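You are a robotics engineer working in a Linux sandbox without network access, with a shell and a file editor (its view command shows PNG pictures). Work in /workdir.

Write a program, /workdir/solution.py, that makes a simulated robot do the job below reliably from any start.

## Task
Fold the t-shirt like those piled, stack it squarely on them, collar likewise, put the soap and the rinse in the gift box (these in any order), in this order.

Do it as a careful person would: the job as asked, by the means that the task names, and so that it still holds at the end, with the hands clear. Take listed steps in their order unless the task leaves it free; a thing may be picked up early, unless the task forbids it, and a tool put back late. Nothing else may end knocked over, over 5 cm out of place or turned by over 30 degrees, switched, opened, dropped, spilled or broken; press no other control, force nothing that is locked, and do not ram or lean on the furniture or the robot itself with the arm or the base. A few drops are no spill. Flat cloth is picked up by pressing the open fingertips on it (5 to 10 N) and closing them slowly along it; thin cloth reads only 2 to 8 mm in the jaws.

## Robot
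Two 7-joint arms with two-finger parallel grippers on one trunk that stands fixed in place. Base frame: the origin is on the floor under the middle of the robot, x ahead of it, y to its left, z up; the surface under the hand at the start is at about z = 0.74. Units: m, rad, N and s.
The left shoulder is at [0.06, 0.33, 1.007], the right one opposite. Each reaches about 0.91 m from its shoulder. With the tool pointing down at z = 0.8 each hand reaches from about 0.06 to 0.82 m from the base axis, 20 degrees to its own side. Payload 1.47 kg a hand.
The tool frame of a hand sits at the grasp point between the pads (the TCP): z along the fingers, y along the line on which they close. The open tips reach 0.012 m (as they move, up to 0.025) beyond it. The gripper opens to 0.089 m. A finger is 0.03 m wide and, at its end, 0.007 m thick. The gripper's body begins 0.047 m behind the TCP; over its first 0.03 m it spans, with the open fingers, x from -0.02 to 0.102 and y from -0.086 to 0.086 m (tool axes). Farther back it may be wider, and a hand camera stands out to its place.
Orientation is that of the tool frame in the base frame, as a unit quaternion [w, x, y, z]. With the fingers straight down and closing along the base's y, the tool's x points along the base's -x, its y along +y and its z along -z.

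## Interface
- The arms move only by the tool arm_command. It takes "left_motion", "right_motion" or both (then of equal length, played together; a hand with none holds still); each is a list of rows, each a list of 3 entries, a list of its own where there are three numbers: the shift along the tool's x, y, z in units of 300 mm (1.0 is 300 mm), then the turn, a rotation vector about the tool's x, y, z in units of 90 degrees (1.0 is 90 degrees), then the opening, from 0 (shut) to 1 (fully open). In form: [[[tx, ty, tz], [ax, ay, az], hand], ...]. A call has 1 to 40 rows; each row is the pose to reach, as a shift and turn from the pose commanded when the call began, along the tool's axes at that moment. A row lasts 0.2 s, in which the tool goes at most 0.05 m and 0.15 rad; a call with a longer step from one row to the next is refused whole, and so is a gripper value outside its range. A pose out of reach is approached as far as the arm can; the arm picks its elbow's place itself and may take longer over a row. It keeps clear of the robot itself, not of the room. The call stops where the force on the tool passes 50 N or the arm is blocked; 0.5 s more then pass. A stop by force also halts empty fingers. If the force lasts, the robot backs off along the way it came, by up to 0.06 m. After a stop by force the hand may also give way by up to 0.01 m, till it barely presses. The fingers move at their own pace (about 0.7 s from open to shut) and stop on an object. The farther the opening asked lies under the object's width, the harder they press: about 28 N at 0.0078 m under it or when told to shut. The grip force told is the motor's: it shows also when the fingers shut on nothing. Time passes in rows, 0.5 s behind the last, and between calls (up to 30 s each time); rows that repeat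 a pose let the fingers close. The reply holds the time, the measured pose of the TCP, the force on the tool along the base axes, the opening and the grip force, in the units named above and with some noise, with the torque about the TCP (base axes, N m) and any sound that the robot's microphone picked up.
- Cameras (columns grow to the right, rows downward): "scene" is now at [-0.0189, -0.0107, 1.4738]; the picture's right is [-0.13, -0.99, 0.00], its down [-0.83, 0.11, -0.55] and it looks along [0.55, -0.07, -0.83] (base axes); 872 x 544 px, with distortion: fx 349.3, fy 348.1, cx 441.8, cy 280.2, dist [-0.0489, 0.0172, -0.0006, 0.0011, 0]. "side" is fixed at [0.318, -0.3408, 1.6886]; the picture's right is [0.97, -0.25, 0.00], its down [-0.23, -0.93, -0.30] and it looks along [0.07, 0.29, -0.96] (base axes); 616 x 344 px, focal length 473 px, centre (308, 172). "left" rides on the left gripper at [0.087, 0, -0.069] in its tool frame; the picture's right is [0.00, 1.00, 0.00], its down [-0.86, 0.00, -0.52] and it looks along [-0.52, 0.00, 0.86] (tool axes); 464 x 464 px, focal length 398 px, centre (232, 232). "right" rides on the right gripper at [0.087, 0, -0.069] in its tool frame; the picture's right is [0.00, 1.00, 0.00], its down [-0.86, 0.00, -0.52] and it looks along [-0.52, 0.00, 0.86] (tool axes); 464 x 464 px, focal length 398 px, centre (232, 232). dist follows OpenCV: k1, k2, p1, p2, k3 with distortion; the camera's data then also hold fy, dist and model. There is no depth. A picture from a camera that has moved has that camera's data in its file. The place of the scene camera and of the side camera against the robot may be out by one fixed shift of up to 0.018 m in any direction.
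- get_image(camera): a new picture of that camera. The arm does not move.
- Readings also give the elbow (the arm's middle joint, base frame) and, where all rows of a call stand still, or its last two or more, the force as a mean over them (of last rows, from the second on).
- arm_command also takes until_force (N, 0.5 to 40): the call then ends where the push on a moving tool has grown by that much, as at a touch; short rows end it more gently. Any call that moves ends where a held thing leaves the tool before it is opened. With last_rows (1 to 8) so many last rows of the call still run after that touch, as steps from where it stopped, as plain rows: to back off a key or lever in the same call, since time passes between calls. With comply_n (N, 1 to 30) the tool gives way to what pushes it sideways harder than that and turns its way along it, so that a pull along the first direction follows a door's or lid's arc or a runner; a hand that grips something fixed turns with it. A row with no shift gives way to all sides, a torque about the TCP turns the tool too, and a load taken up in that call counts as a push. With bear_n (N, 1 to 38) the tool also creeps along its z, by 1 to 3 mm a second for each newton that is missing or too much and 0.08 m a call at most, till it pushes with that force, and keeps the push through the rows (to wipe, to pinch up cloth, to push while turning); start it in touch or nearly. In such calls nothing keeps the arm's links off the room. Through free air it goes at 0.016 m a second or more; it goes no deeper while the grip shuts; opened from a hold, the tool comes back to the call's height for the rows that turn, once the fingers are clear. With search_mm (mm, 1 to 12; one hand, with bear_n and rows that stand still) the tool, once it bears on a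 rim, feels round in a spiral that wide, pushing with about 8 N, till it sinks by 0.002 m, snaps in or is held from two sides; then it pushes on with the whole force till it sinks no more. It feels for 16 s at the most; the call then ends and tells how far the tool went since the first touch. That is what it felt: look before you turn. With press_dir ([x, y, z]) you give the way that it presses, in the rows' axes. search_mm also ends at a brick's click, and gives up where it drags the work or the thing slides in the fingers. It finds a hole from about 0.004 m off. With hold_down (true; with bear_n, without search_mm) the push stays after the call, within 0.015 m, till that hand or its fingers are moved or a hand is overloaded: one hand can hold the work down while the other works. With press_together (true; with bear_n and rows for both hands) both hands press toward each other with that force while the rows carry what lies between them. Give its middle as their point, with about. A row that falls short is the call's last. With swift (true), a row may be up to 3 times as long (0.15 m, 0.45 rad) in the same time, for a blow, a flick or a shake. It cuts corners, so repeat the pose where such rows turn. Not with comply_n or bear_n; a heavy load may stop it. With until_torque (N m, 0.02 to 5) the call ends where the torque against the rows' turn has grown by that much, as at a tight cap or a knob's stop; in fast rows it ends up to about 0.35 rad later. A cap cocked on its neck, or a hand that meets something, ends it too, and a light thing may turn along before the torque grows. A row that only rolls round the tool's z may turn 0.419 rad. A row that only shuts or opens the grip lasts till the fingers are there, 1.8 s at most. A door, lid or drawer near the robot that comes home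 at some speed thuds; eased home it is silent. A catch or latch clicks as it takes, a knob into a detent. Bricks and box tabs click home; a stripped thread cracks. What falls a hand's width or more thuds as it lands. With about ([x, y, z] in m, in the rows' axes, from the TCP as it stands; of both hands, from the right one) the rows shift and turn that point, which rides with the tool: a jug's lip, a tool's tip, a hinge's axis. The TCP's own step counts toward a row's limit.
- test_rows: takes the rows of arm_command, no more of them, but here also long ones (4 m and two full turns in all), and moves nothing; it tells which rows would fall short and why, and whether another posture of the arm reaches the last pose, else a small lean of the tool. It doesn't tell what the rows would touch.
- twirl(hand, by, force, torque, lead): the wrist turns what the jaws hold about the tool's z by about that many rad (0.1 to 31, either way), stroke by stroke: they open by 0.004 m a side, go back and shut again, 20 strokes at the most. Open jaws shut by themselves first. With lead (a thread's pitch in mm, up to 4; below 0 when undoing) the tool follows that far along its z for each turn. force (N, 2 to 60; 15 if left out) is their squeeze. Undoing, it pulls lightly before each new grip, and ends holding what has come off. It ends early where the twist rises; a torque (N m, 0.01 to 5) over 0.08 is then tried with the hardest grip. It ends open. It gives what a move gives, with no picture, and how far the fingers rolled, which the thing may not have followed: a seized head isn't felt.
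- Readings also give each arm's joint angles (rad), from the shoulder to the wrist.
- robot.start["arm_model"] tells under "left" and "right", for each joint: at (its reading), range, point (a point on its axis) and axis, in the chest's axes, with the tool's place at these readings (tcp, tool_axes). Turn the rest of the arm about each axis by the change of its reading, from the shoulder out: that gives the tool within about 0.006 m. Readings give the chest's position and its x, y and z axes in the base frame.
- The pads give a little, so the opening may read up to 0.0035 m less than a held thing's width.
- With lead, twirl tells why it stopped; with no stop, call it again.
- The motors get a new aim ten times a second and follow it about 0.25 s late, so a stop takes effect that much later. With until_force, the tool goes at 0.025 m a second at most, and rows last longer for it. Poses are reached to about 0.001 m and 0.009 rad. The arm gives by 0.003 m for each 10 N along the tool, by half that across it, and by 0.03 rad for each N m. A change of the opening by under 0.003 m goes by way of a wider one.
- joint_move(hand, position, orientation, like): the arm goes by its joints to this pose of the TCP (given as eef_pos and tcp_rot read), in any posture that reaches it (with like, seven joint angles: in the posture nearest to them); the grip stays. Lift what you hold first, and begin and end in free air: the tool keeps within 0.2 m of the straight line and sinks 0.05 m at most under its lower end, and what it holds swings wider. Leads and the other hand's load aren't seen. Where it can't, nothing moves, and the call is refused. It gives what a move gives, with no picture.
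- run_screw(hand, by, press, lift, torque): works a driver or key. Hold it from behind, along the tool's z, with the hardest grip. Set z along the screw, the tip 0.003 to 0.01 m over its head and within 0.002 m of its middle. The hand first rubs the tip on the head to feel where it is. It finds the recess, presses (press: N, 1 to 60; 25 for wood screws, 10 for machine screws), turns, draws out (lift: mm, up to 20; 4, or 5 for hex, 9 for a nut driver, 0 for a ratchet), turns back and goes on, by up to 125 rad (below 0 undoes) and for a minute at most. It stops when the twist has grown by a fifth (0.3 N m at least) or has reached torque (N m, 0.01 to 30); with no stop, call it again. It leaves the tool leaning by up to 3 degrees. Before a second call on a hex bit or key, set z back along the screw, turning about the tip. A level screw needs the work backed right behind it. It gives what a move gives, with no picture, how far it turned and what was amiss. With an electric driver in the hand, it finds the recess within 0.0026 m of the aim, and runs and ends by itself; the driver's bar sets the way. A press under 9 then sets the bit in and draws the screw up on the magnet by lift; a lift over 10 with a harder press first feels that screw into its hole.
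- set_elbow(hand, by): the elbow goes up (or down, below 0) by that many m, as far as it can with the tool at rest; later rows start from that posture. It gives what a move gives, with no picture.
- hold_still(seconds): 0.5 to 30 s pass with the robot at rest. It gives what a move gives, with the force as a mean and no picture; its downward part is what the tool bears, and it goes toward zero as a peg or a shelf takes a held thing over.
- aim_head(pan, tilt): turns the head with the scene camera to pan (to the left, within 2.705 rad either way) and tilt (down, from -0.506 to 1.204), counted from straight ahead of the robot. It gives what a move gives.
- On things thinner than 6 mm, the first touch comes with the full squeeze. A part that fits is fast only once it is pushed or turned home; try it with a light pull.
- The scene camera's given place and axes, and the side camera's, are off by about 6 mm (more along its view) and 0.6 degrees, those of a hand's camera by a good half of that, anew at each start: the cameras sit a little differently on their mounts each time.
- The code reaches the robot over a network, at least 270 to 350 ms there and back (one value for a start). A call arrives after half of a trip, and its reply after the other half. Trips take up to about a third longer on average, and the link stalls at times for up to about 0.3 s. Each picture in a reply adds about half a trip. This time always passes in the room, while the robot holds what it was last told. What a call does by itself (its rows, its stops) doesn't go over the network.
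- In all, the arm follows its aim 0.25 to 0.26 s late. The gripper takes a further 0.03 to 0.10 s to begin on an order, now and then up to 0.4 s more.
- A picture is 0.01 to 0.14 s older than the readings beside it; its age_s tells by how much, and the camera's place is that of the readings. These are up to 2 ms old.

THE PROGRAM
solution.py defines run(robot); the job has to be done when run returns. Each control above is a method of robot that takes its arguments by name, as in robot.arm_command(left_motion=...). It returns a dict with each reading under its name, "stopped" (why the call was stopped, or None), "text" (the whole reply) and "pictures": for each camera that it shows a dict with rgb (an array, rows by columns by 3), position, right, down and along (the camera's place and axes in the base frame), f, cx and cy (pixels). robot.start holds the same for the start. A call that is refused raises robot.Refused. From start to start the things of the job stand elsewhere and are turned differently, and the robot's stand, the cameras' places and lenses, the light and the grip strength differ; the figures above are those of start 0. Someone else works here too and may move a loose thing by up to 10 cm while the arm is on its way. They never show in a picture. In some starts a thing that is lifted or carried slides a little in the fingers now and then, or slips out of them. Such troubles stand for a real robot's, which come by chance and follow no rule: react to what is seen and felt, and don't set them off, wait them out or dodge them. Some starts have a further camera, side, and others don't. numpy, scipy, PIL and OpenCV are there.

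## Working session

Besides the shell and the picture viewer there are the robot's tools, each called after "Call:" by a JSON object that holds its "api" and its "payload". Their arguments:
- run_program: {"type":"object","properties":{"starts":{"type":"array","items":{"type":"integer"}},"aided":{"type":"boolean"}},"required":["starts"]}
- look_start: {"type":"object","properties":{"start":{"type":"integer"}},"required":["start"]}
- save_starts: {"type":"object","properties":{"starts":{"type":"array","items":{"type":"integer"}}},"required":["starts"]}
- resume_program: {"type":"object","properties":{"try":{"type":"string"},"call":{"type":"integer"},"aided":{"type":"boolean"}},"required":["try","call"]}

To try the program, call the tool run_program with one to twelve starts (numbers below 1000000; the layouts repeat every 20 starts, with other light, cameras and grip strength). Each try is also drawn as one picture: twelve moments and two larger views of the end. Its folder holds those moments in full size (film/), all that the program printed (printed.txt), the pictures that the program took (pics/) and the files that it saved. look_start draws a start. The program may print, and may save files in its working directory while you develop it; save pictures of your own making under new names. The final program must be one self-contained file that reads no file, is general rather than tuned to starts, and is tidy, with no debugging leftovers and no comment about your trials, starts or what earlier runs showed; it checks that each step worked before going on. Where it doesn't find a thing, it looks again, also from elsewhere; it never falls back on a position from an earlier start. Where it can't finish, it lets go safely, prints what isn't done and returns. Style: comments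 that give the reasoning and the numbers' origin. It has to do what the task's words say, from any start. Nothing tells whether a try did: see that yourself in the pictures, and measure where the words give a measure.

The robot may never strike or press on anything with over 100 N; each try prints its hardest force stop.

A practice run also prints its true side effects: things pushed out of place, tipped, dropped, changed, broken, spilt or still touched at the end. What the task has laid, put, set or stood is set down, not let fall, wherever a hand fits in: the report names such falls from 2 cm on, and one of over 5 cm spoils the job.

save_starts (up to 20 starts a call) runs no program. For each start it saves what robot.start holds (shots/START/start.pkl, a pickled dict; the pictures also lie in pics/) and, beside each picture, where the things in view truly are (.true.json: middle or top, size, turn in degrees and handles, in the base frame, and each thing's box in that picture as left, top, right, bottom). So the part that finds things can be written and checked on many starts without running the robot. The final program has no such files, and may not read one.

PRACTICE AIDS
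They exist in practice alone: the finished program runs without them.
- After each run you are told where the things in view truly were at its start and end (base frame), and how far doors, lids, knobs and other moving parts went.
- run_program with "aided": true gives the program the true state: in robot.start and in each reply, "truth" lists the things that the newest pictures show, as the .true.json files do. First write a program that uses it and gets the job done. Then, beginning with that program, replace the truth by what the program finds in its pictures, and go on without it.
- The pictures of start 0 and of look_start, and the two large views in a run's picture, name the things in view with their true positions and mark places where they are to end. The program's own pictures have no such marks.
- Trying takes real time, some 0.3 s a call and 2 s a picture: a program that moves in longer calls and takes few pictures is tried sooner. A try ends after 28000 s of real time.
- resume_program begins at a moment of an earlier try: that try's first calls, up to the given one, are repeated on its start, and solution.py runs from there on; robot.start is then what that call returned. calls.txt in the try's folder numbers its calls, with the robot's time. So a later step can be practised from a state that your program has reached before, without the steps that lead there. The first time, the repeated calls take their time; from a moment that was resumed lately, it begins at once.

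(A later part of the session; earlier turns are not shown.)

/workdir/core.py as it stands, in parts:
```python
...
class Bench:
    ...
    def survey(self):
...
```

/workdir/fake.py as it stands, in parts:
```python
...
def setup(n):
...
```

```bash
cd /workdir; cat src/e_bench.py src/f_gifts.py src/h_run.py src/dev.py src/exp.py
```

```text
# ---------------------------------------------------------------- getting about and looking

PARKED = {'left': [0.50, 0.42, 1.0], 'right': [0.50, -0.42, 1.0]}
EASY_POSTURE = [0, 0.2, 0, 1.5, 0, 1.3, 0]
CAMERA_IN_TOOL, CAMERA_SLANT = np.array([0.087, 0, -0.069]), 0.54
HIGH, LOW = 0.58, 0.32
LOOKOUTS = np.array([(0.5, -0.33), (0.55, 0), (0.5, 0.33), (0.65, -0.45), (0.4, -0.15), (0.65, 0.4)])
FINDERS = {'gift box': find_box, 'rinse': find_rinse, 'soap': find_soap}
X = {}


class Bench:
    """The robot at its table, with what it has seen there."""

    def __init__(self, robot):
        self.robot, self.arms = robot, Arms(robot)
        self.gains, self.things, self.edge = {}, {}, None

    def blocks(self, *without):
        return [block for name, block in self.things.items() if name not in without]

    def travel(self, *ways):
        """A brisk move through free air."""
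        return self.arms.move(*ways, step=0.075, swift=True, tag='travel')

    def away(self):
        return [hand for hand in HANDS if norm(self.arms.tip(hand) - PARKED[hand]) > 0.02]

    def park(self):
        """Takes the hands to their sides, and unwinds an arm whose upper arm has rolled far from its middle."""
        away = self.away()
        if away:
            low = {h: dict(z=TABLE + 0.13) for h in away if self.arms.tip(h)[2] < TABLE + 0.11}
            self.travel(*([low] if low else []), {h: dict(p=PARKED[h], yaw=math.pi, lean=(0, 0), gap=FULL_GAP) for h in away})
        for hand in HANDS:
            if abs(self.arms.reply[hand + '_joint angles'][2]) > 0.5:
                self.arms.unwind(hand, EASY_POSTURE)

    def approach(self, way):
        """Travels to the way's goals; by way of the parking places if the arms could meet."""
        if len(set(self.away()) | set(way)) == 2 or any(abs(self.arms.reply[h + '_joint angles'][2]) > 1 for h in way):
            self.park()
        return self.travel(way)

    def picture(self, camera):
        cam = dict(self.robot.get_image(camera=camera)['pictures'][camera])
        for key in ('position', 'right', 'down', 'along'):
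            cam[key] = np.array(cam[key], float)
        gain = white_balance(cam['rgb'])
        if gain is not None:
            self.gains[camera] = gain
        cam['gain'] = self.gains.get(camera, np.ones(3))
        return cam

    @staticmethod
    def hand_for(xy):
        return 'left' if xy[1] > 0.1 else 'right'

    def look_down(self, xy, height=HIGH, hand=None, z=TABLE):
        """A picture from straight over a place, or from as near to that as the hand reaches."""
        hand = hand or self.hand_for(xy)
        toward = unit(SHOULDER[hand][:2] - xy)
        for back in np.arange(0, 0.5, 0.02):
            lean = np.array([CAMERA_SLANT, 0]) - toward * math.atan2(back, height)
            tip = xyz(xy + back * toward, z + height) + attitude(math.pi, lean) @ ([0, 0, TIP] - CAMERA_IN_TOOL)
            if arm_shape(hand, tip, math.pi, lean[None], FULL_GAP)[1][0] < MAX_STRETCH:
                break
        self.approach({hand: dict(p=tip, yaw=math.pi, lean=lean, gap=FULL_GAP)})
        return self.picture(hand)

    def locate(self, name):
        """Finds a thing from close above; where it is not at its last place, from high over the table first."""
        finder, thing = FINDERS[name], self.things.get(name)
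        for lookout in [None] + ([thing.centre] if thing else []) + list(LOOKOUTS):
            if lookout is not None:
                thing = finder(self.look_down(lookout), lookout, 0.33)
            for _ in range(3):
                if thing is None:
                    break
                aim = thing.centre
                thing = finder(self.look_down(aim, LOW), aim, 0.16)
                if thing and norm(thing.centre - aim) < 0.02:
                    self.things[name] = thing
                    log('located', name, thing)
                    return thing
        raise Trouble(f'the {name} is not to be seen')

    def overview(self, z):
        """The whole table from the head, with all dyed cloth marked."""
        self.park()
        view = View(self.picture('scene'), (0.55, 0), 0.7, z, 0.004)
        if not view.dyed().any():
            raise Trouble('no t-shirt is to be seen')
        view.set_cloth(view.dyed())
        return view

    def stock_pose(self, cam, centre, z):
        view = View(cam, centre, 0.26, z)
        if not view.dyed().any():
            return Pose(centre, 0, FRONT, math.inf)
        view.set_cloth(view.dyed())
        return STOCK.find(view, (FRONT,))

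    def locate_pile(self):
        """The top shirt's place and collar; its height follows from the parallax between two views."""
        z, aims = TABLE + 0.06, [self.things['pile'].centre] if 'pile' in self.things else []
        for aim in aims + [None] + list(LOOKOUTS[::-1]):
            if aim is None:
                aim = STOCK.find(self.overview(z), (FRONT,)).at(STOCK.anchor)
            cams = [self.look_down(aim + [0, side], 0.5, 'left' if aim[1] > -0.1 else 'right') for side in (0.07, -0.07)]
            poses = [self.stock_pose(cam, aim, z) for cam in cams]
            if max(pose.misfit for pose in poses) < 0.2:
                seen = np.array([xyz(pose.at(STOCK.anchor), z) for pose in poses])
                heights = np.arange(TABLE, TABLE + 0.16, 0.001)
                points = np.array([[slide(cam, point, h) for cam, point in zip(cams, seen)] for h in heights])
                centre = points[np.argmin(norm(points[:, 0] - points[:, 1]))].mean(0)
                angle = heading(poses[0].ev + poses[1].ev) + STOCK_SKEW
                self.things['pile'] = Block(centre, angle, FOLDED + 0.01, centre[2] + 0.005)
                log('pile', self.things['pile'], poses)
                return self.things['pile']
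        raise Trouble('the pile is not to be seen')

    def survey(self):
        self.robot.aim_head(pan=0, tilt=0.95)
        self.travel(each(HANDS, z=1.05, yaw=math.pi))
        self.locate_pile()
        # The cutting mat lies along the table's near edge, 0.02 m from it.
        view = View(self.look_down(np.array([0.45, 0]), hand='left'), (0.45, 0))
        self.edge = view.grid[opened(greenish(view.rgb), 2), 0].min() - 0.02
        for name in FINDERS:
            self.locate(name)
        aim = self.things['gift box'].centre + [0.1, -0.14]
        self.beside_box = View(self.look_down(aim), aim)
        rag = find_rag(self.beside_box)
        if rag:
            self.things['rag'] = rag
        log('survey', self.edge, self.things)
# ---------------------------------------------------------------- soap and rinse

BOX_WALL, BOX_FLOOR = 0.003, TABLE + 0.013


class Gift:
    """The soap or the rinse, handled by one hand."""

    def __init__(self, bench, name):
        self.bench, self.arms, self.name = bench, bench.arms, name
        self.hand = self.size = self.foot = None
        self.attempts = 0

    def held(self):
        return self.size[1] - 0.008 < self.arms.gap(self.hand) < self.size[1] + 0.006

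    def move(self, **goal):
        return self.arms.move({self.hand: goal}, step=0.03, tag=self.name)

    def feel_down(self, near, lowest):
        """Lowers the hand until it touches, slowly from the height near on, and tells the height reached."""
        self.arms.move({self.hand: dict(z=near), 'step': 0.005}, {self.hand: dict(z=lowest), 'step': 0.0015}, until_force=2.5, tag='feel')
        return self.arms.tip(self.hand)[2]

    def withdraw(self, gap):
        self.move(gap=gap)
        self.move(z=TABLE + 0.14)

    def best_hold(self, thing, height):
        """The way to the thing, the opening, and the thing's size across and along the closing line."""
        others, holds = self.bench.blocks(self.name), [(thing.angle + math.pi / 2, thing.size, 0)]
        if self.name == 'soap':
            holds.append((thing.angle, thing.size[::-1], 0.6))
        elif thing.size[0] == thing.size[1]:
            holds = [(closing, thing.size, 0) for closing in np.arange(8) * math.pi / 8]
        options = []
        for (closing, size, extra), (slack, risk) in itertools.product(holds, ((0.022, 0), (0.013, 0.3))):
            gap = size[1] + slack
            cost, ways, _ = plan([[Stop(xyz(thing.centre, height), closing, pinch=True, gap=gap)]], others, (self.hand,))
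            fingers = Block(thing.centre, closing, (gap + 0.014, 0.03), height).corners()
            rim = np.vstack([np.linspace(*fingers[:2], 3), np.linspace(*fingers[2:], 3)])
            room = min(block.distance(rim).min() for block in others)
            options.append((cost + extra + risk + 100 * max(0.012 - room, 0), ways[0], gap, size))
        return min(options, key=lambda option: option[0])[1:]

    def pick(self):
        thing = self.bench.things[self.name]
        self.hand, tall = self.bench.hand_for(thing.centre), thing.top > TABLE + 0.06
        self.foot = 0.028 if tall else 0.004
        way, gap, self.size = self.best_hold(thing, TABLE + self.foot)
        self.bench.approach(amended(way, z=TABLE + 0.13, gap=gap))
        # Someone may have moved it while the hand was on its way.
        again = FINDERS[self.name](self.bench.picture(self.hand), thing.centre, 0.08)
        if again is None or norm(again.centre - thing.centre) > 0.014:
            log('moved', again)
            return False
        self.move(z=thing.top + 0.008)
        # Flat things are gripped just above what they lie on, be it the table or a board.
        low = self.feel_down(*((TABLE + self.foot,) * 2 if tall else (TABLE + 0.012, TABLE - 0.008)))
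        if low < thing.top - 0.012:
            self.move(z=low + (0 if tall else TIP - tip_reach(gap) + self.foot))
            self.move(gap=0)
            if self.held():
                return True
        self.withdraw(gap)
        return False

    def carry(self, xy, closing):
        """Takes the thing over xy without tilting it, as low as what lies on the way allows."""
        start, others = self.arms.state[self.hand].copy(), self.bench.blocks(self.name)
        path = np.linspace(start[:2], xy, 20)
        z = max([TABLE + 0.02] + [block.top for block in others if block.distance(path).min() < 0.055]) + 0.018 + self.foot
        goal = xyz(xy, TABLE + 0.01 + self.foot)

        def lean(yaw):
            return norm(start[4:6]) * along(heading(start[4:6]) + yaw - start[3])

        def cost(yaw):
            return twist(self.hand, goal, yaw) + strain(self.hand, goal, yaw, lean(yaw)[None], self.size[1], others)[1][0]
        yaws = np.linspace(start[3], min(closing + math.pi * np.arange(-3.5, 5), key=cost), 6)
        swing = [{self.hand: dict(p=xyz(place, z), yaw=yaw, lean=lean(yaw))} for place, yaw in zip(np.linspace(start[:2], xy, 6), yaws)]
        arrived = self.arms.move(*swing, step=0.03, tag='carry')
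        self.bench.things[self.name].centre = self.arms.tip(self.hand)[:2]
        return arrived and self.held()

    def set_down(self, ground, fussy=False):
        """Lowers the thing until it bears, and lets go; if fussy, not where it bears too high up."""
        rest, start = ground + self.foot, self.arms.tip(self.hand)[2]
        if self.held() and self.feel_down(rest + 0.008, rest - 0.025) > rest + 0.016 and fussy and self.held():
            self.move(z=start)
            return False
        self.withdraw(self.size[1] + 0.01)
        return True

    def free_place(self, *zones):
        """The spot of bare table nearest to the gift box that is out of the zones and leaves room for the hand."""
        view = self.bench.beside_box
        room = cv2.distanceTransform(np.pad(closed(bare_table(view), 5), 1).astype(np.uint8), cv2.DIST_L2, 5)[1:-1, 1:-1] * view.res
        spots = view.grid[::4, ::4][room[::4, ::4] > 0.05]
        spots = spots[np.abs(norm(spots - SHOULDER[self.bench.hand_for(view.centre)][:2]) - 0.47) < 0.18]
        for block in self.bench.blocks(self.name) + list(zones):
            spots = spots[block.distance(spots) > 0.065]
        if not len(spots):
            return None
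        other = self.bench.things['rinse' if self.name == 'soap' else 'soap']
        return spots[np.argmin(norm(spots - self.bench.things['gift box'].centre) + 10 * np.maximum(0.11 - other.distance(spots), 0))]

    def put_down_at(self, spot):
        if self.held():
            self.carry(spot, self.arms.state[self.hand][3] + math.pi / 2)
        self.set_down(TABLE)

    def put_aside(self, zone):
        """Takes the thing out of the zone that the shirt will sweep."""
        for _ in range(4):
            spot = self.free_place(zone)
            if spot is None or zone.distance(self.bench.things[self.name].centre) > 0.03:
                return
            if self.pick():
                self.put_down_at(spot)
            self.bench.locate(self.name)

    def place_in(self, box):
        """The place and closing line in the box that leave most room round the thing and the opening fingers."""
        length, width = self.size
        rim = np.array([(a * length / 2, b * width / 2) for a in (-1, 0, 1) for b in (-1, 1)]
                       + [(a * 0.015, b * (width / 2 + 0.014)) for a in (-1, 0, 1) for b in (-1, 1)])
        inside = [block for block in self.bench.blocks(self.name, 'gift box') if box.distance(block.centre) < 0]
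        steps = np.arange(-0.05, 0.051, 0.002)
        offsets = np.array(list(itertools.product(steps, steps)))
        options = []
        for turn in (math.pi / 2, 0):
            ev = along(box.angle + turn)
            points = (box.centre + offsets @ box.axes)[:, None] + rim @ np.array([ev, left_of(ev)])
            room = np.min([-box.distance(points) - BOX_WALL] + [block.distance(points) for block in inside], 0).min(1)
            # The first thing goes toward a corner, to leave the other half free.
            merit = room if inside else np.minimum(room, 0.009) + offsets @ [0.1, 0.03]
            options.append((merit.max(), offsets[merit.argmax()], box.angle + turn + math.pi / 2))
        _, offset, closing = max(options, key=lambda option: option[0])
        return box.centre + offset @ box.axes, closing

    def box_stays(self, box):
        """Whether the brown that the hand's camera sees past the fingers still lies within the box's outline."""
        view = View(self.bench.picture(self.hand), box.centre, 0.2, RIM)
        brown = opened(cardboard(view), 3)
        log('box stays', brown.sum(), view.covered_by(box, 0.008)[brown].mean())
        return brown.sum() > 200 and view.covered_by(box, 0.008)[brown].mean() > 0.93

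    def packed(self):
        return self.bench.things['gift box'].distance(self.bench.things[self.name].corners(-0.008)).max() < -BOX_WALL

    def pack(self):
        """Tries once to put the thing in the gift box; if the box has moved or is in the way, it goes beside it."""
        box, home, spot = self.bench.things['gift box'], self.bench.things[self.name].centre.copy(), self.free_place()
        self.attempts += 1
        if self.pick() and not (self.carry(*self.place_in(box)) and self.box_stays(box) and self.set_down(BOX_FLOOR, fussy=True)):
            self.put_down_at(home if spot is None else spot)


def fill_box(bench, gifts):
    """Packs until fresh pictures show all gifts in the box; one that failed twice lets the other go first."""
    for attempts_left in range(10, -1, -1):
        for name in FINDERS:
            bench.locate(name)
        missing = [gift for gift in gifts if not gift.packed()]
        if not missing:
            return
        if attempts_left:
            min(missing, key=lambda gift: gift.attempts // 2).pack()
    raise Trouble(' and '.join(gift.name for gift in missing) + ' would not go into the gift box')
# ---------------------------------------------------------------- the job

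def work(robot):
    bench = Bench(robot)
    shirt, soap, rinse = Shirt(bench), Gift(bench, 'soap'), Gift(bench, 'rinse')

    def prepare():
        bench.survey()
        zone = shirt.work_zone()
        rinse.put_aside(zone)
        soap.put_aside(zone)

    # The soap goes in first: the gripper's body would meet a bottle that stands in the box.
    steps = [('look over the table and make room', prepare), ('fold the t-shirt and stack it on the pile', shirt.fold_and_stack),
             ('put the soap and the rinse in the gift box', lambda: fill_box(bench, [soap, rinse]))]
    if X.get('nocloth'): del steps[1]
    try:
        while steps:
            steps[0][1]()
            steps.pop(0)
    except (Trouble, robot.Refused) as trouble:
        print(f'Stopped: {trouble}. Not done: ' + '; '.join(name for name, _ in steps) + '.')
    bench.park()
import os, time, pickle
N = int(os.getcwd().split('start')[-1].split('_')[0]) if 'start' in os.getcwd() else 0
T0 = time.time(); NV = [0]
def P(*a):
    with open('log.txt', 'a') as f: print(*a, file=f)
def log(*a):
    if a and isinstance(a[0], Arms):
        s = a[0]; L = s.reply
        def one(h):
            st = s.state[h]; e = arm_shape(h, st[:3], st[3], st[None, 4:6], 0.04)[0][0, -2]
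            return f"{h[0]}:{np.round(st[:3],3).tolist()} y={st[3]:.2f} l={np.round(st[4:6],2).tolist()} g={s.gap(h):.4f} F={s.force(h).tolist()} e={norm(e-L[h+'_elbow']):.2f}"
        R = {h: a[3].get(h) or [s.state[h]] * len(next(iter(a[3].values()))) for h in HANDS}
        def cl(p, q):
            B = [arm_shape(h, r[:3], r[3], r[None, 4:6], r[6])[0][0] for h, r in zip(HANDS, (p, q))]
            return (norm(B[0][:, None] - B[1]) - RADII[:, None] - RADII).min()
        c = min(cl(p, q) for p, q in zip(R['left'], R['right']))
        P(f"c={c:.2f}[{time.time()-T0:5.0f}s t={L['t']:.1f}] {a[1]} {'STOP' if L['stopped'] else ''}{' SHORT' if a[2] else ''}", one('left'), one('right'))
        for l in L['text'].split('\n'):
            if l and not any(l.startswith(k) for k in ('t:', 'left_', 'right_', 'chest', 'head pan', 'left joints', 'right joints')): P('   >', l[:200])
    elif a and a[0] == 'view':
        if time.time() - T0 > X.get('limit', 1e9): X['limit'] = 1e9; late = True
        else: late = False
        v = a[1]; im = np.clip(v.rgb, 0, 255).astype(np.uint8).copy()
        cv2.imwrite(f'view{NV[0]:02d}.png', im[..., ::-1]); pickle.dump((v.cam, v.centre, v.z), open(f'view{NV[0]:02d}.pkl', 'wb')); P('view', NV[0], np.round(v.centre, 3)); NV[0] += 1
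        if late: raise Trouble('dev time limit')
    else:
        with np.printoptions(precision=3, suppress=True): P(*a)
def report(view, pose, tag):
    log(tag, pose, '\n   u:', {v: np.round(extent(view, pose, 0, v) * 1000).tolist() for v in (-0.24, -0.18, -0.12, -0.06, 0, 0.06, 0.11)},
        '\n   v:', {u: np.round(extent(view, pose, 1, u) * 1000).tolist() for u in (-0.14, -0.07, 0, 0.07, 0.14)})
def run(robot):
    X.update(limit=3000)
    work(robot)
```

```bash
cd /workdir; cat fake.py; echo ------; cat sv.py; echo -----; cat data.py; echo ----; cat dv.py; echo ----; cat sheet.py; echo ---; cat lg.sh; ls runs | head -100; ls shots | head -80; df -h /workdir | tail -1
```

```text
# kinematic dry run with canned pictures, to catch plain bugs
import sys,pickle,os,json
from sv import *
class Fake:
    class Refused(Exception): pass
    def __init__(s,start):
        s.start=pickle.load(open(f'/workdir/shots/{start}/start.pkl','rb')); s.r=dict(s.start); s.r['stopped']=None; s.width=0.004
    def aim_head(s,**k): return s.r
    def joint_move(s,**k): return s.r
    def arm_command(s,**k):
        r=dict(s.r,stopped=None,text='')
        for h in HANDS:
            if h+'_motion' not in k: continue
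            m=k[h+'_motion']; assert len(m)<=40
            w,x,y,z=r[h+'_tcp_rot']; R=Rotation.from_quat([x,y,z,w]); pp=np.zeros(3); pr=Rotation.identity(); f=3 if k.get('swift') else 1
            for t,a,g in m:
                t=np.array(t)*0.3; q=Rotation.from_rotvec(np.array(a)*math.pi/2)
                assert norm(t-pp)<=0.05*f and (pr.inv()*q).magnitude()<=0.15*f; pp,pr=t,q
            r[h+'_eef_pos']=(np.array(r[h+'_eef_pos'])+R.apply(pp)).tolist(); q=(R*pr).as_quat(); r[h+'_tcp_rot']=[q[3],*q[:3]]; r[h+'_finger_gap']=max(g*0.089,s.width); n=len(m)
        r['t']+=0.2*n+0.8; s.r=r; return r
def setup(n):
    D,T,p=survey(n); r=Fake(n); b=Bench(r)
    b.things['pile']=Block(p.centre,p.angle,FOLDED+0.01,0.812)
    for name in ('soap','rinse'): b.things[name]=FINDERS[name](D[name],np.array(T[name]['centre'][:2]),0.16)
    b.things['gift box']=find_box(D['R'],(0.5,-0.33),0.33) or find_box(D['C'],(0.5,0),0.33)
    b.edge={16:0.35,2:.3,7:.3,9:.3,14:.3,1:.25,3:.25,12:.25,18:.25}.get(n,0.2)
    b.beside_box=View(D['R'],(0.5,-0.33))
    b.travel(each(HANDS, z=1.05, yaw=math.pi)); b.park()
    return r,b,D,T
def cam_of(f):
    cam=pickle.load(open(f,'rb'))[0]; g=white_balance(cam['rgb']); cam['gain']=g if g is not None else cam_of.g; cam_of.g=cam['gain']; return cam
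if __name__=='__main__':
    os.makedirs('/tmp/f',exist_ok=True)
    r,b,D,T=setup(8); cams=[cam_of(f) for f in sorted(glob.glob('runs/006_start48/view*.pkl'))]
    os.chdir('/tmp/f'); open('log.txt','w')
    sh=Shirt(b); i=[0]
    b.picture=lambda c: D['head'] if c=='scene' else cams[min(i[0],6)]
    orig=Shirt.pinch
    def pinch(s,*a,**k): i[0]+=1; return orig(s,*a,**k)
    Shirt.pinch=pinch; b.locate_pile=lambda:b.things['pile']; sh.on_table=lambda:False
    print(sh.work_zone())
    sh.fold_and_stack()
    sh.hang_from(xyz(b.things['pile'].centre,0.812))
    i[0]=0; sh.draw_out(sh.look())
    for name,w in (('soap',0.04),('rinse',0.035)):
        g=Gift(b,name); b.picture=lambda c:D[name]; r.width=w; print(g.free_place(sh.work_zone())); g.pack(); print(g.packed())
------
from data import *
def survey(n):
    f=glob.glob(f'runs/00[78]_start{200+n}/survey.pkl')[0]
    D,T,p=pickle.load(open(f,'rb')); return D,T,Block(p['centre'],p['angle'],p['size'],p['top'])
def bal(c): return np.clip(c['rgb']*c['gain'],0,255).astype(np.uint8)
def survey(n):
    f=glob.glob(f'runs/00[78]_start{200+n}/survey.pkl')[0]
    D,T,p=pickle.load(open(f,'rb')); G={}
    for k,c in D.items():
        cam='scene' if k=='head' else 'left' if k in('L','C','P0','P1') else 'right'
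        g=white_balance(c['rgb'])
        if g is not None: G[cam]=g
        c['gain']=G[cam]
    return D,T,Block(p['centre'],p['angle'],p['size'],p['top'])
-----
from devcore import *
import dv,glob
from dv import save,grid,lab
def getview(f,pile=None):
    cam,c,z=pickle.load(open(f,'rb')); v=View(cam,c,z=z); m=opened(v.dyed(),1)
    parts=blobs(m); parts=[p for p in parts if p.sum()*v.res**2>0.004]
    v.set_cloth(min(parts,key=lambda p:norm(v.grid[p].mean(0)-c))); return v
def oldview(f):
    cam=dv.load(f); cam['gain']=white_balance(cam['rgb']); v=View(cam,[0.45,0.03]); parts=[p for p in blobs(opened(v.dyed(),1)) if p.sum()*v.res**2>0.004]
    v.set_cloth(min(parts,key=lambda p:norm(v.grid[p].mean(0)-v.centre))); return v
def img(v): return np.clip(v.rgb,0,255).astype(np.uint8).copy()
def pt(v,p): return tuple(np.round(v.px(p)).astype(int).tolist())
----
import json,glob,sys,os,pickle
from lib import *
def load(p):
    c=json.load(open(p.replace('.png','.json')))
    c={k:(np.array(v) if isinstance(v,list) else v) for k,v in c.items()}
    c['rgb']=cv2.imread(p)[...,::-1].copy(); return c
def save(n,im): cv2.imwrite('/workdir/v/'+n+'.png',np.ascontiguousarray(im[...,::-1]) if im.ndim==3 else im)
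def grid(ims,cols):
    h=max(i.shape[0] for i in ims); w=max(i.shape[1] for i in ims)
    ims=[np.pad(i if i.ndim==3 else np.dstack([i]*3),((0,h-i.shape[0]),(0,w-i.shape[1]),(0,0))) for i in ims]
    while len(ims)%cols: ims.append(np.zeros_like(ims[0]))
    return np.vstack([np.hstack(ims[i:i+cols]) for i in range(0,len(ims),cols)])
def lab(im,t):
    im=np.ascontiguousarray(im); cv2.putText(im,t,(3,14),0,0.45,(0,0,0),3); cv2.putText(im,t,(3,14),0,0.45,(255,255,0),1); return im
----
import sys
from dv import *
run=sys.argv[1]; starts=sys.argv[2].split(','); S=int(sys.argv[3]) if len(sys.argv)>3 else 230; sel=sys.argv[4] if len(sys.argv)>4 else ':'
rows=[]
for s in starts:
    fs=eval('sorted(glob.glob(f"runs/{run}_start{s}/view*.png"))['+sel+']')
    rows.append([lab(cv2.resize(cv2.imread(f)[30:-30,30:-30,::-1],(S,S),interpolation=cv2.INTER_AREA),s+':'+f[-6:-4]) for f in fs])
n=max(map(len,rows)); z=np.zeros((S,S,3),np.uint8)
save('a',grid([im for r in rows for im in r+[z]*(n-len(r))],n))
---
grep -vE "\] look|^view|\] over|\] travel" /workdir/runs/$1/log.txt | sed 's/np.float64//g; s/array//g; s/, /,/g; s/ e=[0-9.]*//g; s/l=\[-*0.0,-*0.0\] //g; s/l:\[0.5,0.42,1.0\][^r]*r:/r:/; s/r:\[0.5,-0.42,1.0\].*//; s/^c=[0-9.-]*\[ *[0-9]*s /[/' | grep -v "^   >" | cut -c1-${2:-200}
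002_start1
003_start0
004_start0
004_start20
004_start24
004_start4
004_start40
004_start44
005_start106
005_start113
005_start13
005_start26
005_start33
005_start46
005_start53
005_start6
005_start66
005_start73
005_start86
005_start93
006_start108
006_start113
006_start13
006_start28
006_start33
006_start48
006_start53
006_start68
006_start73
006_start8
006_start88
006_start93
007_start200
007_start201
007_start202
007_start203
007_start204
007_start205
007_start206
007_start207
007_start208
007_start209
008_start210
008_start211
008_start212
008_start213
008_start214
008_start215
008_start216
008_start217
008_start218
008_start219
009_start220
009_start221
009_start222
009_start224
009_start226
009_start228
009_start229
009_start231
009_start232
009_start234
009_start236
009_start237
010_start240
010_start241
010_start242
010_start243
010_start244
010_start247
010_start249
010_start251
010_start253
010_start254
010_start256
010_start258
fake
0
1
10
11
12
13
14
15
16
17
18
19
2
3
4
5
6
7
8
9
/dev/vda        252G  2.6G   79G   4% /
```

View /workdir/start0/pics/000_scene.png

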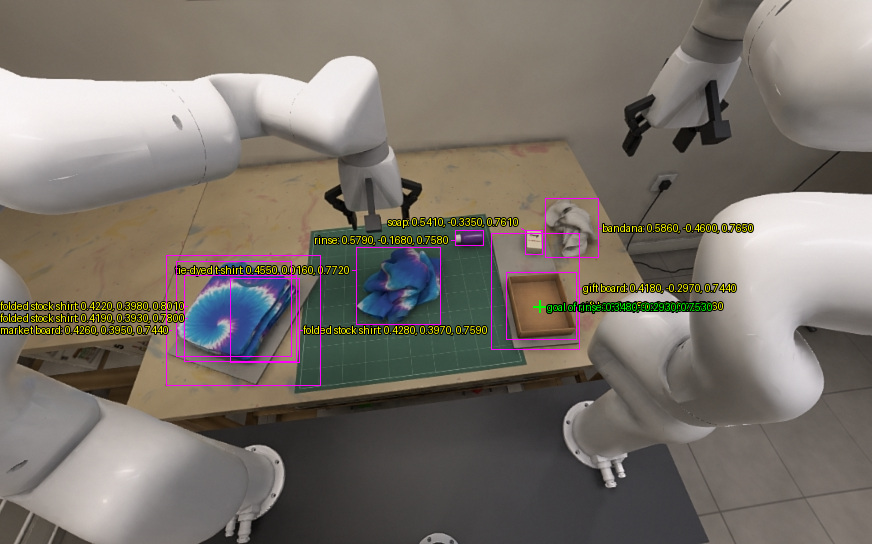

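```bash
cd /workdir; cat > t1.py <<'E'
from fake import *
os.chdir('/workdir')
for n in range(20):
    D,T,p=survey(n)
    os.makedirs('/tmp/f',exist_ok=True)
    r,b,D,T=setup(n)
    t=b.things
    print(n,'edge',b.edge,'pile',np.round(t['pile'].centre,3),round(math.degrees(t['pile'].angle)),'box',np.round(t['gift box'].centre,3),round(math.degrees(t['gift box'].angle)),'soap',np.round(t['soap'].centre,2),'rinse',np.round(t['rinse'].centre,2),'rag',np.round(T['bandana']['centre'][:2],2),'shirt',np.round(T['tie-dyed t-shirt']['centre'][:2],2), 'gb',np.round(T['gift board']['centre'][:2],2),np.round(T['gift board']['size'][:2],2))
print(T.keys()); print(T['market board'],T['gift box'])
E
python t1.py; rm -f log.txt; ls runs/005_start6 runs/010_start240; python sheet.py 005 6,26,46,66,86,106,13,33 200
```

```text
runs/005_start6:
calls.txt
film
film.png
log.txt
pics
printed.txt
solution.py

runs/010_start240:
calls.txt
film
film.png
log.txt
pics
printed.txt
solution.py
view00.pkl
view00.png
view01.pkl
view01.png
view02.pkl
view02.png
view03.pkl
view03.png
view04.pkl
view04.png
view05.pkl
view05.png
view06.pkl
view06.png
view07.pkl
view07.png
view08.pkl
view08.png
view09.pkl
view09.pngTraceback (most recent call last):
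  File "/workdir/t1.py", line 8, in <module>
    print(n,'edge',b.edge,'pile',np.round(t['pile'].centre,3),round(math.degrees(t['pile'].angle)),'box',np.round(t['gift box'].centre,3),round(math.degrees(t['gift box'].angle)),'soap',np.round(t['soap'].centre,2),'rinse',np.round(t['rinse'].centre,2),'rag',np.round(T['bandana']['centre'][:2],2),'shirt',np.round(T['tie-dyed t-shirt']['centre'][:2],2), 'gb',np.round(T['gift board']['centre'][:2],2),np.round(T['gift board']['size'][:2],2))
                                                                                                                                                                                                                                                                            ~^^^^^^^^^^^
KeyError: 'bandana'
Traceback (most recent call last):
  File "/workdir/sheet.py", line 9, in <module>
    save('a',grid([im for r in rows for im in r+[z]*(n-len(r))],n))
             ~~~~^^^^^^^^^^^^^^^^^^^^^^^^^^^^^^^^^^^^^^^^^^^^^^^^^
  File "/workdir/dv.py", line 9, in grid
    h=max(i.shape[0] for i in ims); w=max(i.shape[1] for i in ims)
ValueError: max() iterable argument is empty
```

View /workdir/v/a.png

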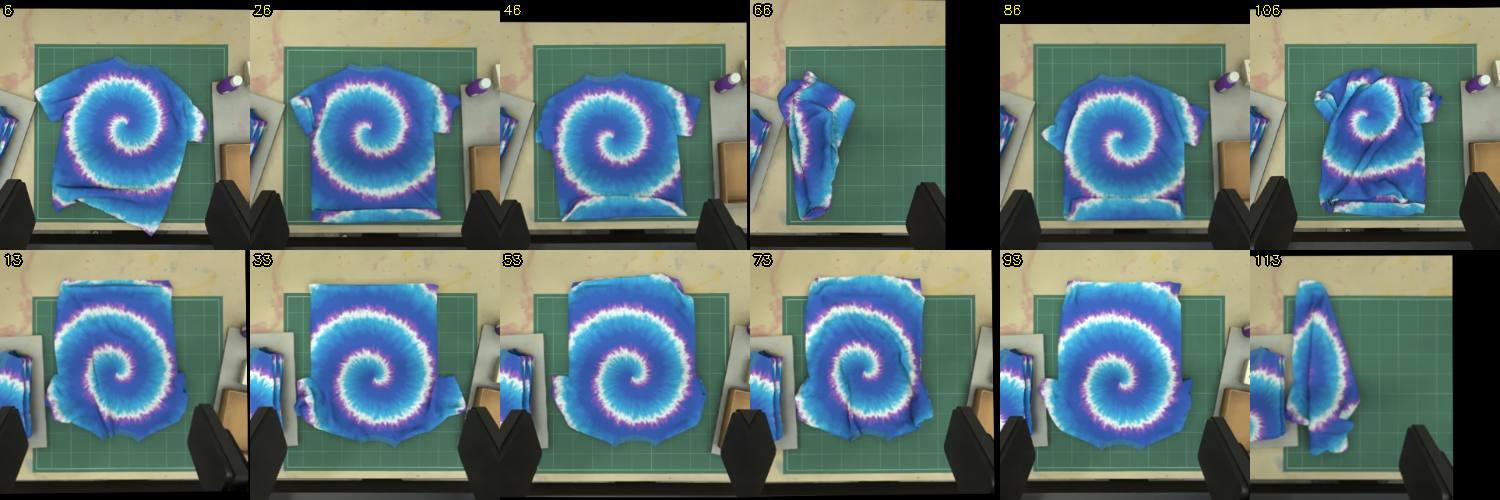

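```bash
cd /workdir; sed -i "s/,'rag',np.round(T\['bandana'\]\['centre'\]\[:2\],2)//; s/,'shirt'.*$/)/" t1.py; python t1.py; rm -f log.txt; tail -75 runs/005_start33/solution.py; python sheet.py 010 240,241,243,244,253,258 190 :10
```

```text
0 edge 0.2 pile [0.422 0.398] -24 box [ 0.349 -0.298] 177 soap [ 0.54 -0.34] rinse [ 0.58 -0.18]
1 edge 0.25 pile [0.484 0.439] 26 box [ 0.432 -0.245] 179 soap [ 0.6  -0.25] rinse [ 0.62 -0.18]
2 edge 0.3 pile [0.525 0.205] 3 box [ 0.433 -0.389] 0 soap [ 0.63 -0.29] rinse [ 0.67 -0.43]
3 edge 0.25 pile [0.451 0.428] -8 box [ 0.392 -0.304] 1 soap [ 0.6  -0.11] rinse [ 0.51 -0.36]
4 edge 0.2 pile [0.421 0.338] 22 box [ 0.356 -0.309] 1 soap [ 0.45 -0.13] rinse [ 0.47 -0.33]
5 edge 0.2 pile [0.41 0.48] -14 box [ 0.344 -0.207] 173 soap [ 0.6  -0.14] rinse [ 0.47 -0.16]
6 edge 0.2 pile [0.423 0.417] -19 box [ 0.353 -0.273] 2 soap [ 0.6  -0.29] rinse [ 0.57 -0.22]
7 edge 0.3 pile [0.54  0.322] -2 box [ 0.461 -0.402] 2 soap [ 0.66 -0.45] rinse [ 0.66 -0.3 ]
8 edge 0.2 pile [0.437 0.366] -25 box [ 0.344 -0.33 ] 177 soap [ 0.59 -0.3 ] rinse [ 0.41 -0.46]
9 edge 0.3 pile [0.506 0.214] -16 box [ 0.448 -0.398] 177 soap [ 0.7  -0.45] rinse [ 0.6  -0.47]
10 edge 0.2 pile [0.414 0.282] 9 box [ 0.379 -0.386] 176 soap [ 0.46 -0.24] rinse [ 0.49 -0.34]
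11 edge 0.2 pile [0.401 0.429] -17 box [ 0.475 -0.134] 10 soap [ 0.47 -0.24] rinse [ 0.7 -0.3]
12 edge 0.25 pile [0.419 0.395] -5 box [ 0.401 -0.286] 180 soap [ 0.54 -0.27] rinse [ 0.68 -0.24]
13 edge 0.2 pile [0.422 0.349] 3 box [ 0.353 -0.277] 169 soap [ 0.48 -0.29] rinse [ 0.58 -0.29]
14 edge 0.3 pile [0.522 0.219] -7 box [ 0.52  -0.326] 90 soap [ 0.68 -0.36] rinse [ 0.65 -0.23]
15 edge 0.2 pile [0.42  0.308] 2 box [ 0.359 -0.313] 180 soap [ 0.61 -0.24] rinse [ 0.65 -0.34]
16 edge 0.35 pile [0.551 0.356] 17 box [ 0.523 -0.334] 0 soap [ 0.71 -0.37] rinse [ 0.7  -0.21]
17 edge 0.2 pile [0.441 0.287] 28 box [ 0.347 -0.339] 180 soap [ 0.6  -0.35] rinse [ 0.48 -0.27]
18 edge 0.25 pile [0.466 0.351] -19 box [ 0.412 -0.288] 2 soap [ 0.67 -0.23] rinse [ 0.54 -0.31]
19 edge 0.2 pile [0.409 0.353] -5 box [ 0.354 -0.305] 180 soap [ 0.6  -0.29] rinse [ 0.48 -0.18]
dict_keys(['tie-dyed t-shirt', 'soap', 'gift boxT', 'rinse', 'folded stock shirt'])
import os,sys,itertools
sys.path.insert(0,'/workdir')
from lib import *
N=int(os.getcwd().split('start')[-1].split('_')[0])
V=N//20
H=('left','right')
def pick_yaws(b,pts,refs=None):
    best=None
    for ks in itertools.product(range(-3,6),repeat=len(pts)):
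        Y={h:pts[h][1]+k*math.pi for h,k in zip(pts,ks)}
        if any(abs(Y[h]-b.mid(h,pts[h][0]))>2.6 for h in pts): continue
        c=sum(abs(Y[h]-(refs or {}).get(h,b.mid(h,pts[h][0]))) for h in pts)
        if len(pts)==2:
            g=hand_gap(*[hand_balls([*pts[h][0],0.77],Y[h]) for h in pts]); c+=max(0,0.02-g)*500
        if best is None or c<best[0]: best=c,Y
    return best[1]
def pinch(b,pts,gap=0.045,force=6,mode=0,refs=None):
    g=gap/0.089; Y=pick_yaws(b,pts,refs)
    b.mv({h:dict(p=[*p,0.87],yaw=Y[h],lean=lean_for(h,[*p,0.76]),g=g) for h,(p,y) in pts.items()},tag='over',swift=True,step=0.07,turn=0.3)
    b.mv({h:dict(z=0.746+tip(gap)+0.004) for h in pts},tag='down')
    if mode==0:
        b.mv({**{h:dict() for h in pts},'n':4},{**{h:dict(g=0) for h in pts},'n':1},bear_n=force,tag='bearclose')
    elif mode==1:
        b.mv({**{h:dict() for h in pts},'n':4},bear_n=force,tag='bear')
        b.mv({**{h:dict(g=0,d=[0,0,0.003]) for h in pts},'n':6},tag='close')
    else:
        b.mv({**{h:dict(z=0.7425+tip(gap)) for h in pts},'n':2},{**{h:dict(g=0,d=[0,0,0.002]) for h in pts},'n':6},{**{h:dict(d=[0,0,0.001]) for h in pts},'n':2},tag='openloop')
def lay(b,yc,half,x0,x1,Lh,style):
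    def w(x,z,**k): return dict(left=dict(p=[x,yc+half,z],lean=lean_for('left',[x,yc+half,z])),right=dict(p=[x,yc-half,z],lean=lean_for('right',[x,yc-half,z])),**k)
    s=np.sign(x1-x0); top=0.765+Lh+0.02
    if style==0:
        b.mv(w(x0,top),tag='start'); b.truth()
        b.mv(w(x0+s*0.08,top-0.05),w(x1-s*0.08,0.80),w(x1,0.775),tag='lay')
    elif style==1:
        b.mv(w(x0+s*0.25,top),tag='start'); b.truth()
        b.mv(w(x0+s*0.02,top+0.03,step=0.12),w(x0+s*0.04,top-0.02,step=0.1),w(x0+s*0.2,0.86,step=0.12),w(x1,0.775,step=0.05),tag='fling',swift=True,turn=0.4)
    b.mv(dict(left=dict(g=0.5,d=[0,0,0.002]),right=dict(g=0.5,d=[0,0,0.002]),n=3),dict(left=dict(z=0.87),right=dict(z=0.87)),tag='release')
def park(b):
    b.mv(dict(left=dict(p=[0.42,0.38,1.0],lean=(0,0)),right=dict(p=[0.42,-0.38,1.0],lean=(0,0))),tag='park',swift=True,step=0.08,turn=0.3)
def stretch(b,z,yc,half,yaws):
    b.mv(dict(left=dict(z=0.86),right=dict(z=0.86)),dict(left=dict(p=[0.45,yc+half,z],yaw=yaws[0],lean=(0,0)),right=dict(p=[0.45,yc-half,z],yaw=yaws[1],lean=(0,0))),tag='lift')
def run(robot):
    b=B2(robot); b.log('start')
    T=[t for t in robot.start['truth'] if t['name'].startswith('tie')][0]
    c=np.array(T['centre']); C=np.array(T['own_corners']); yc=0.03
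    robot.aim_head(pan=0,tilt=0.95)
    b.mv(dict(left=dict(z=1.05,yaw=math.pi),right=dict(z=1.05,yaw=math.pi)),swift=True,turn=0.4,tag='unwind')
    sl=sorted(C[2:],key=lambda p:-p[1]); pts={}
    for h,p in zip(H,sl):
        u=unit((c-p)[:2]); pts[h]=(p[:2]+u*0.015,math.atan2(u[1],u[0]))
    pinch(b,pts,gap=0.04,mode=V%3)
    stretch(b,1.08,yc,0.155,[b.cmd[h][3] for h in H])
    lay(b,yc,0.155,0.62,0.28,0.29,V%2)
    park(b); T=b.truth(); C=np.array(T['own_corners'])[:,:2]
    k=0 if C[0,1]>C[1,1] else 1
    hl,hr=C[k],C[1-k]; e=unit(hl-hr); n=np.array([e[1],-e[0]]); n*=np.sign(n@(np.array(T['centre'][:2])-hl))
    a=math.atan2(e[1],e[0]); ins=0.02
    da=[0,0,math.pi/4,math.pi/4,math.pi/2,math.pi/2][V]
    P('hem',hl,hr)
    pts=dict(left=(hl-e*ins+n*ins,a+da),right=(hr+e*ins+n*ins,a-da))
    pinch(b,pts,gap=0.04,mode=V%3)
    stretch(b,1.18,yc,0.12,[b.cmd[h][3] for h in H])
    b.mv(dict(left=dict(d=[0,0.04,0]),right=dict(d=[0,-0.04,0])),until_force=2.0,tag='stretch')
    half=(b.pos('left')[1]-b.pos('right')[1])/2-0.003
    if k==1: lay(b,yc,half,0.70,0.25,0.39,V%2)
    else: lay(b,yc,half,0.22,0.68,0.39,V%2)
    park(b); T=b.truth(); c=T['centre']
    b.mv(dict(left=dict(p=[c[0]-0.04,c[1],1.22],yaw=math.pi,lean=(0.54,0),g=1)),tag='look',swift=True,step=0.08,turn=0.3); b.pic('left')
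    for dx,dy in((0.1,0.1),(0.1,-0.1),(-0.1,-0.1),(-0.1,0.1)):
        if V>1: break
        b.mv(dict(left=dict(p=[c[0]-0.04+dx,c[1]+dy,1.0])),tag='look',swift=True,step=0.08); b.pic('left')Traceback (most recent call last):
  File "/workdir/t1.py", line 9, in <module>
    print(T.keys()); print(T['market board'],T['gift box'])
                           ~^^^^^^^^^^^^^^^^
KeyError: 'market board'
```

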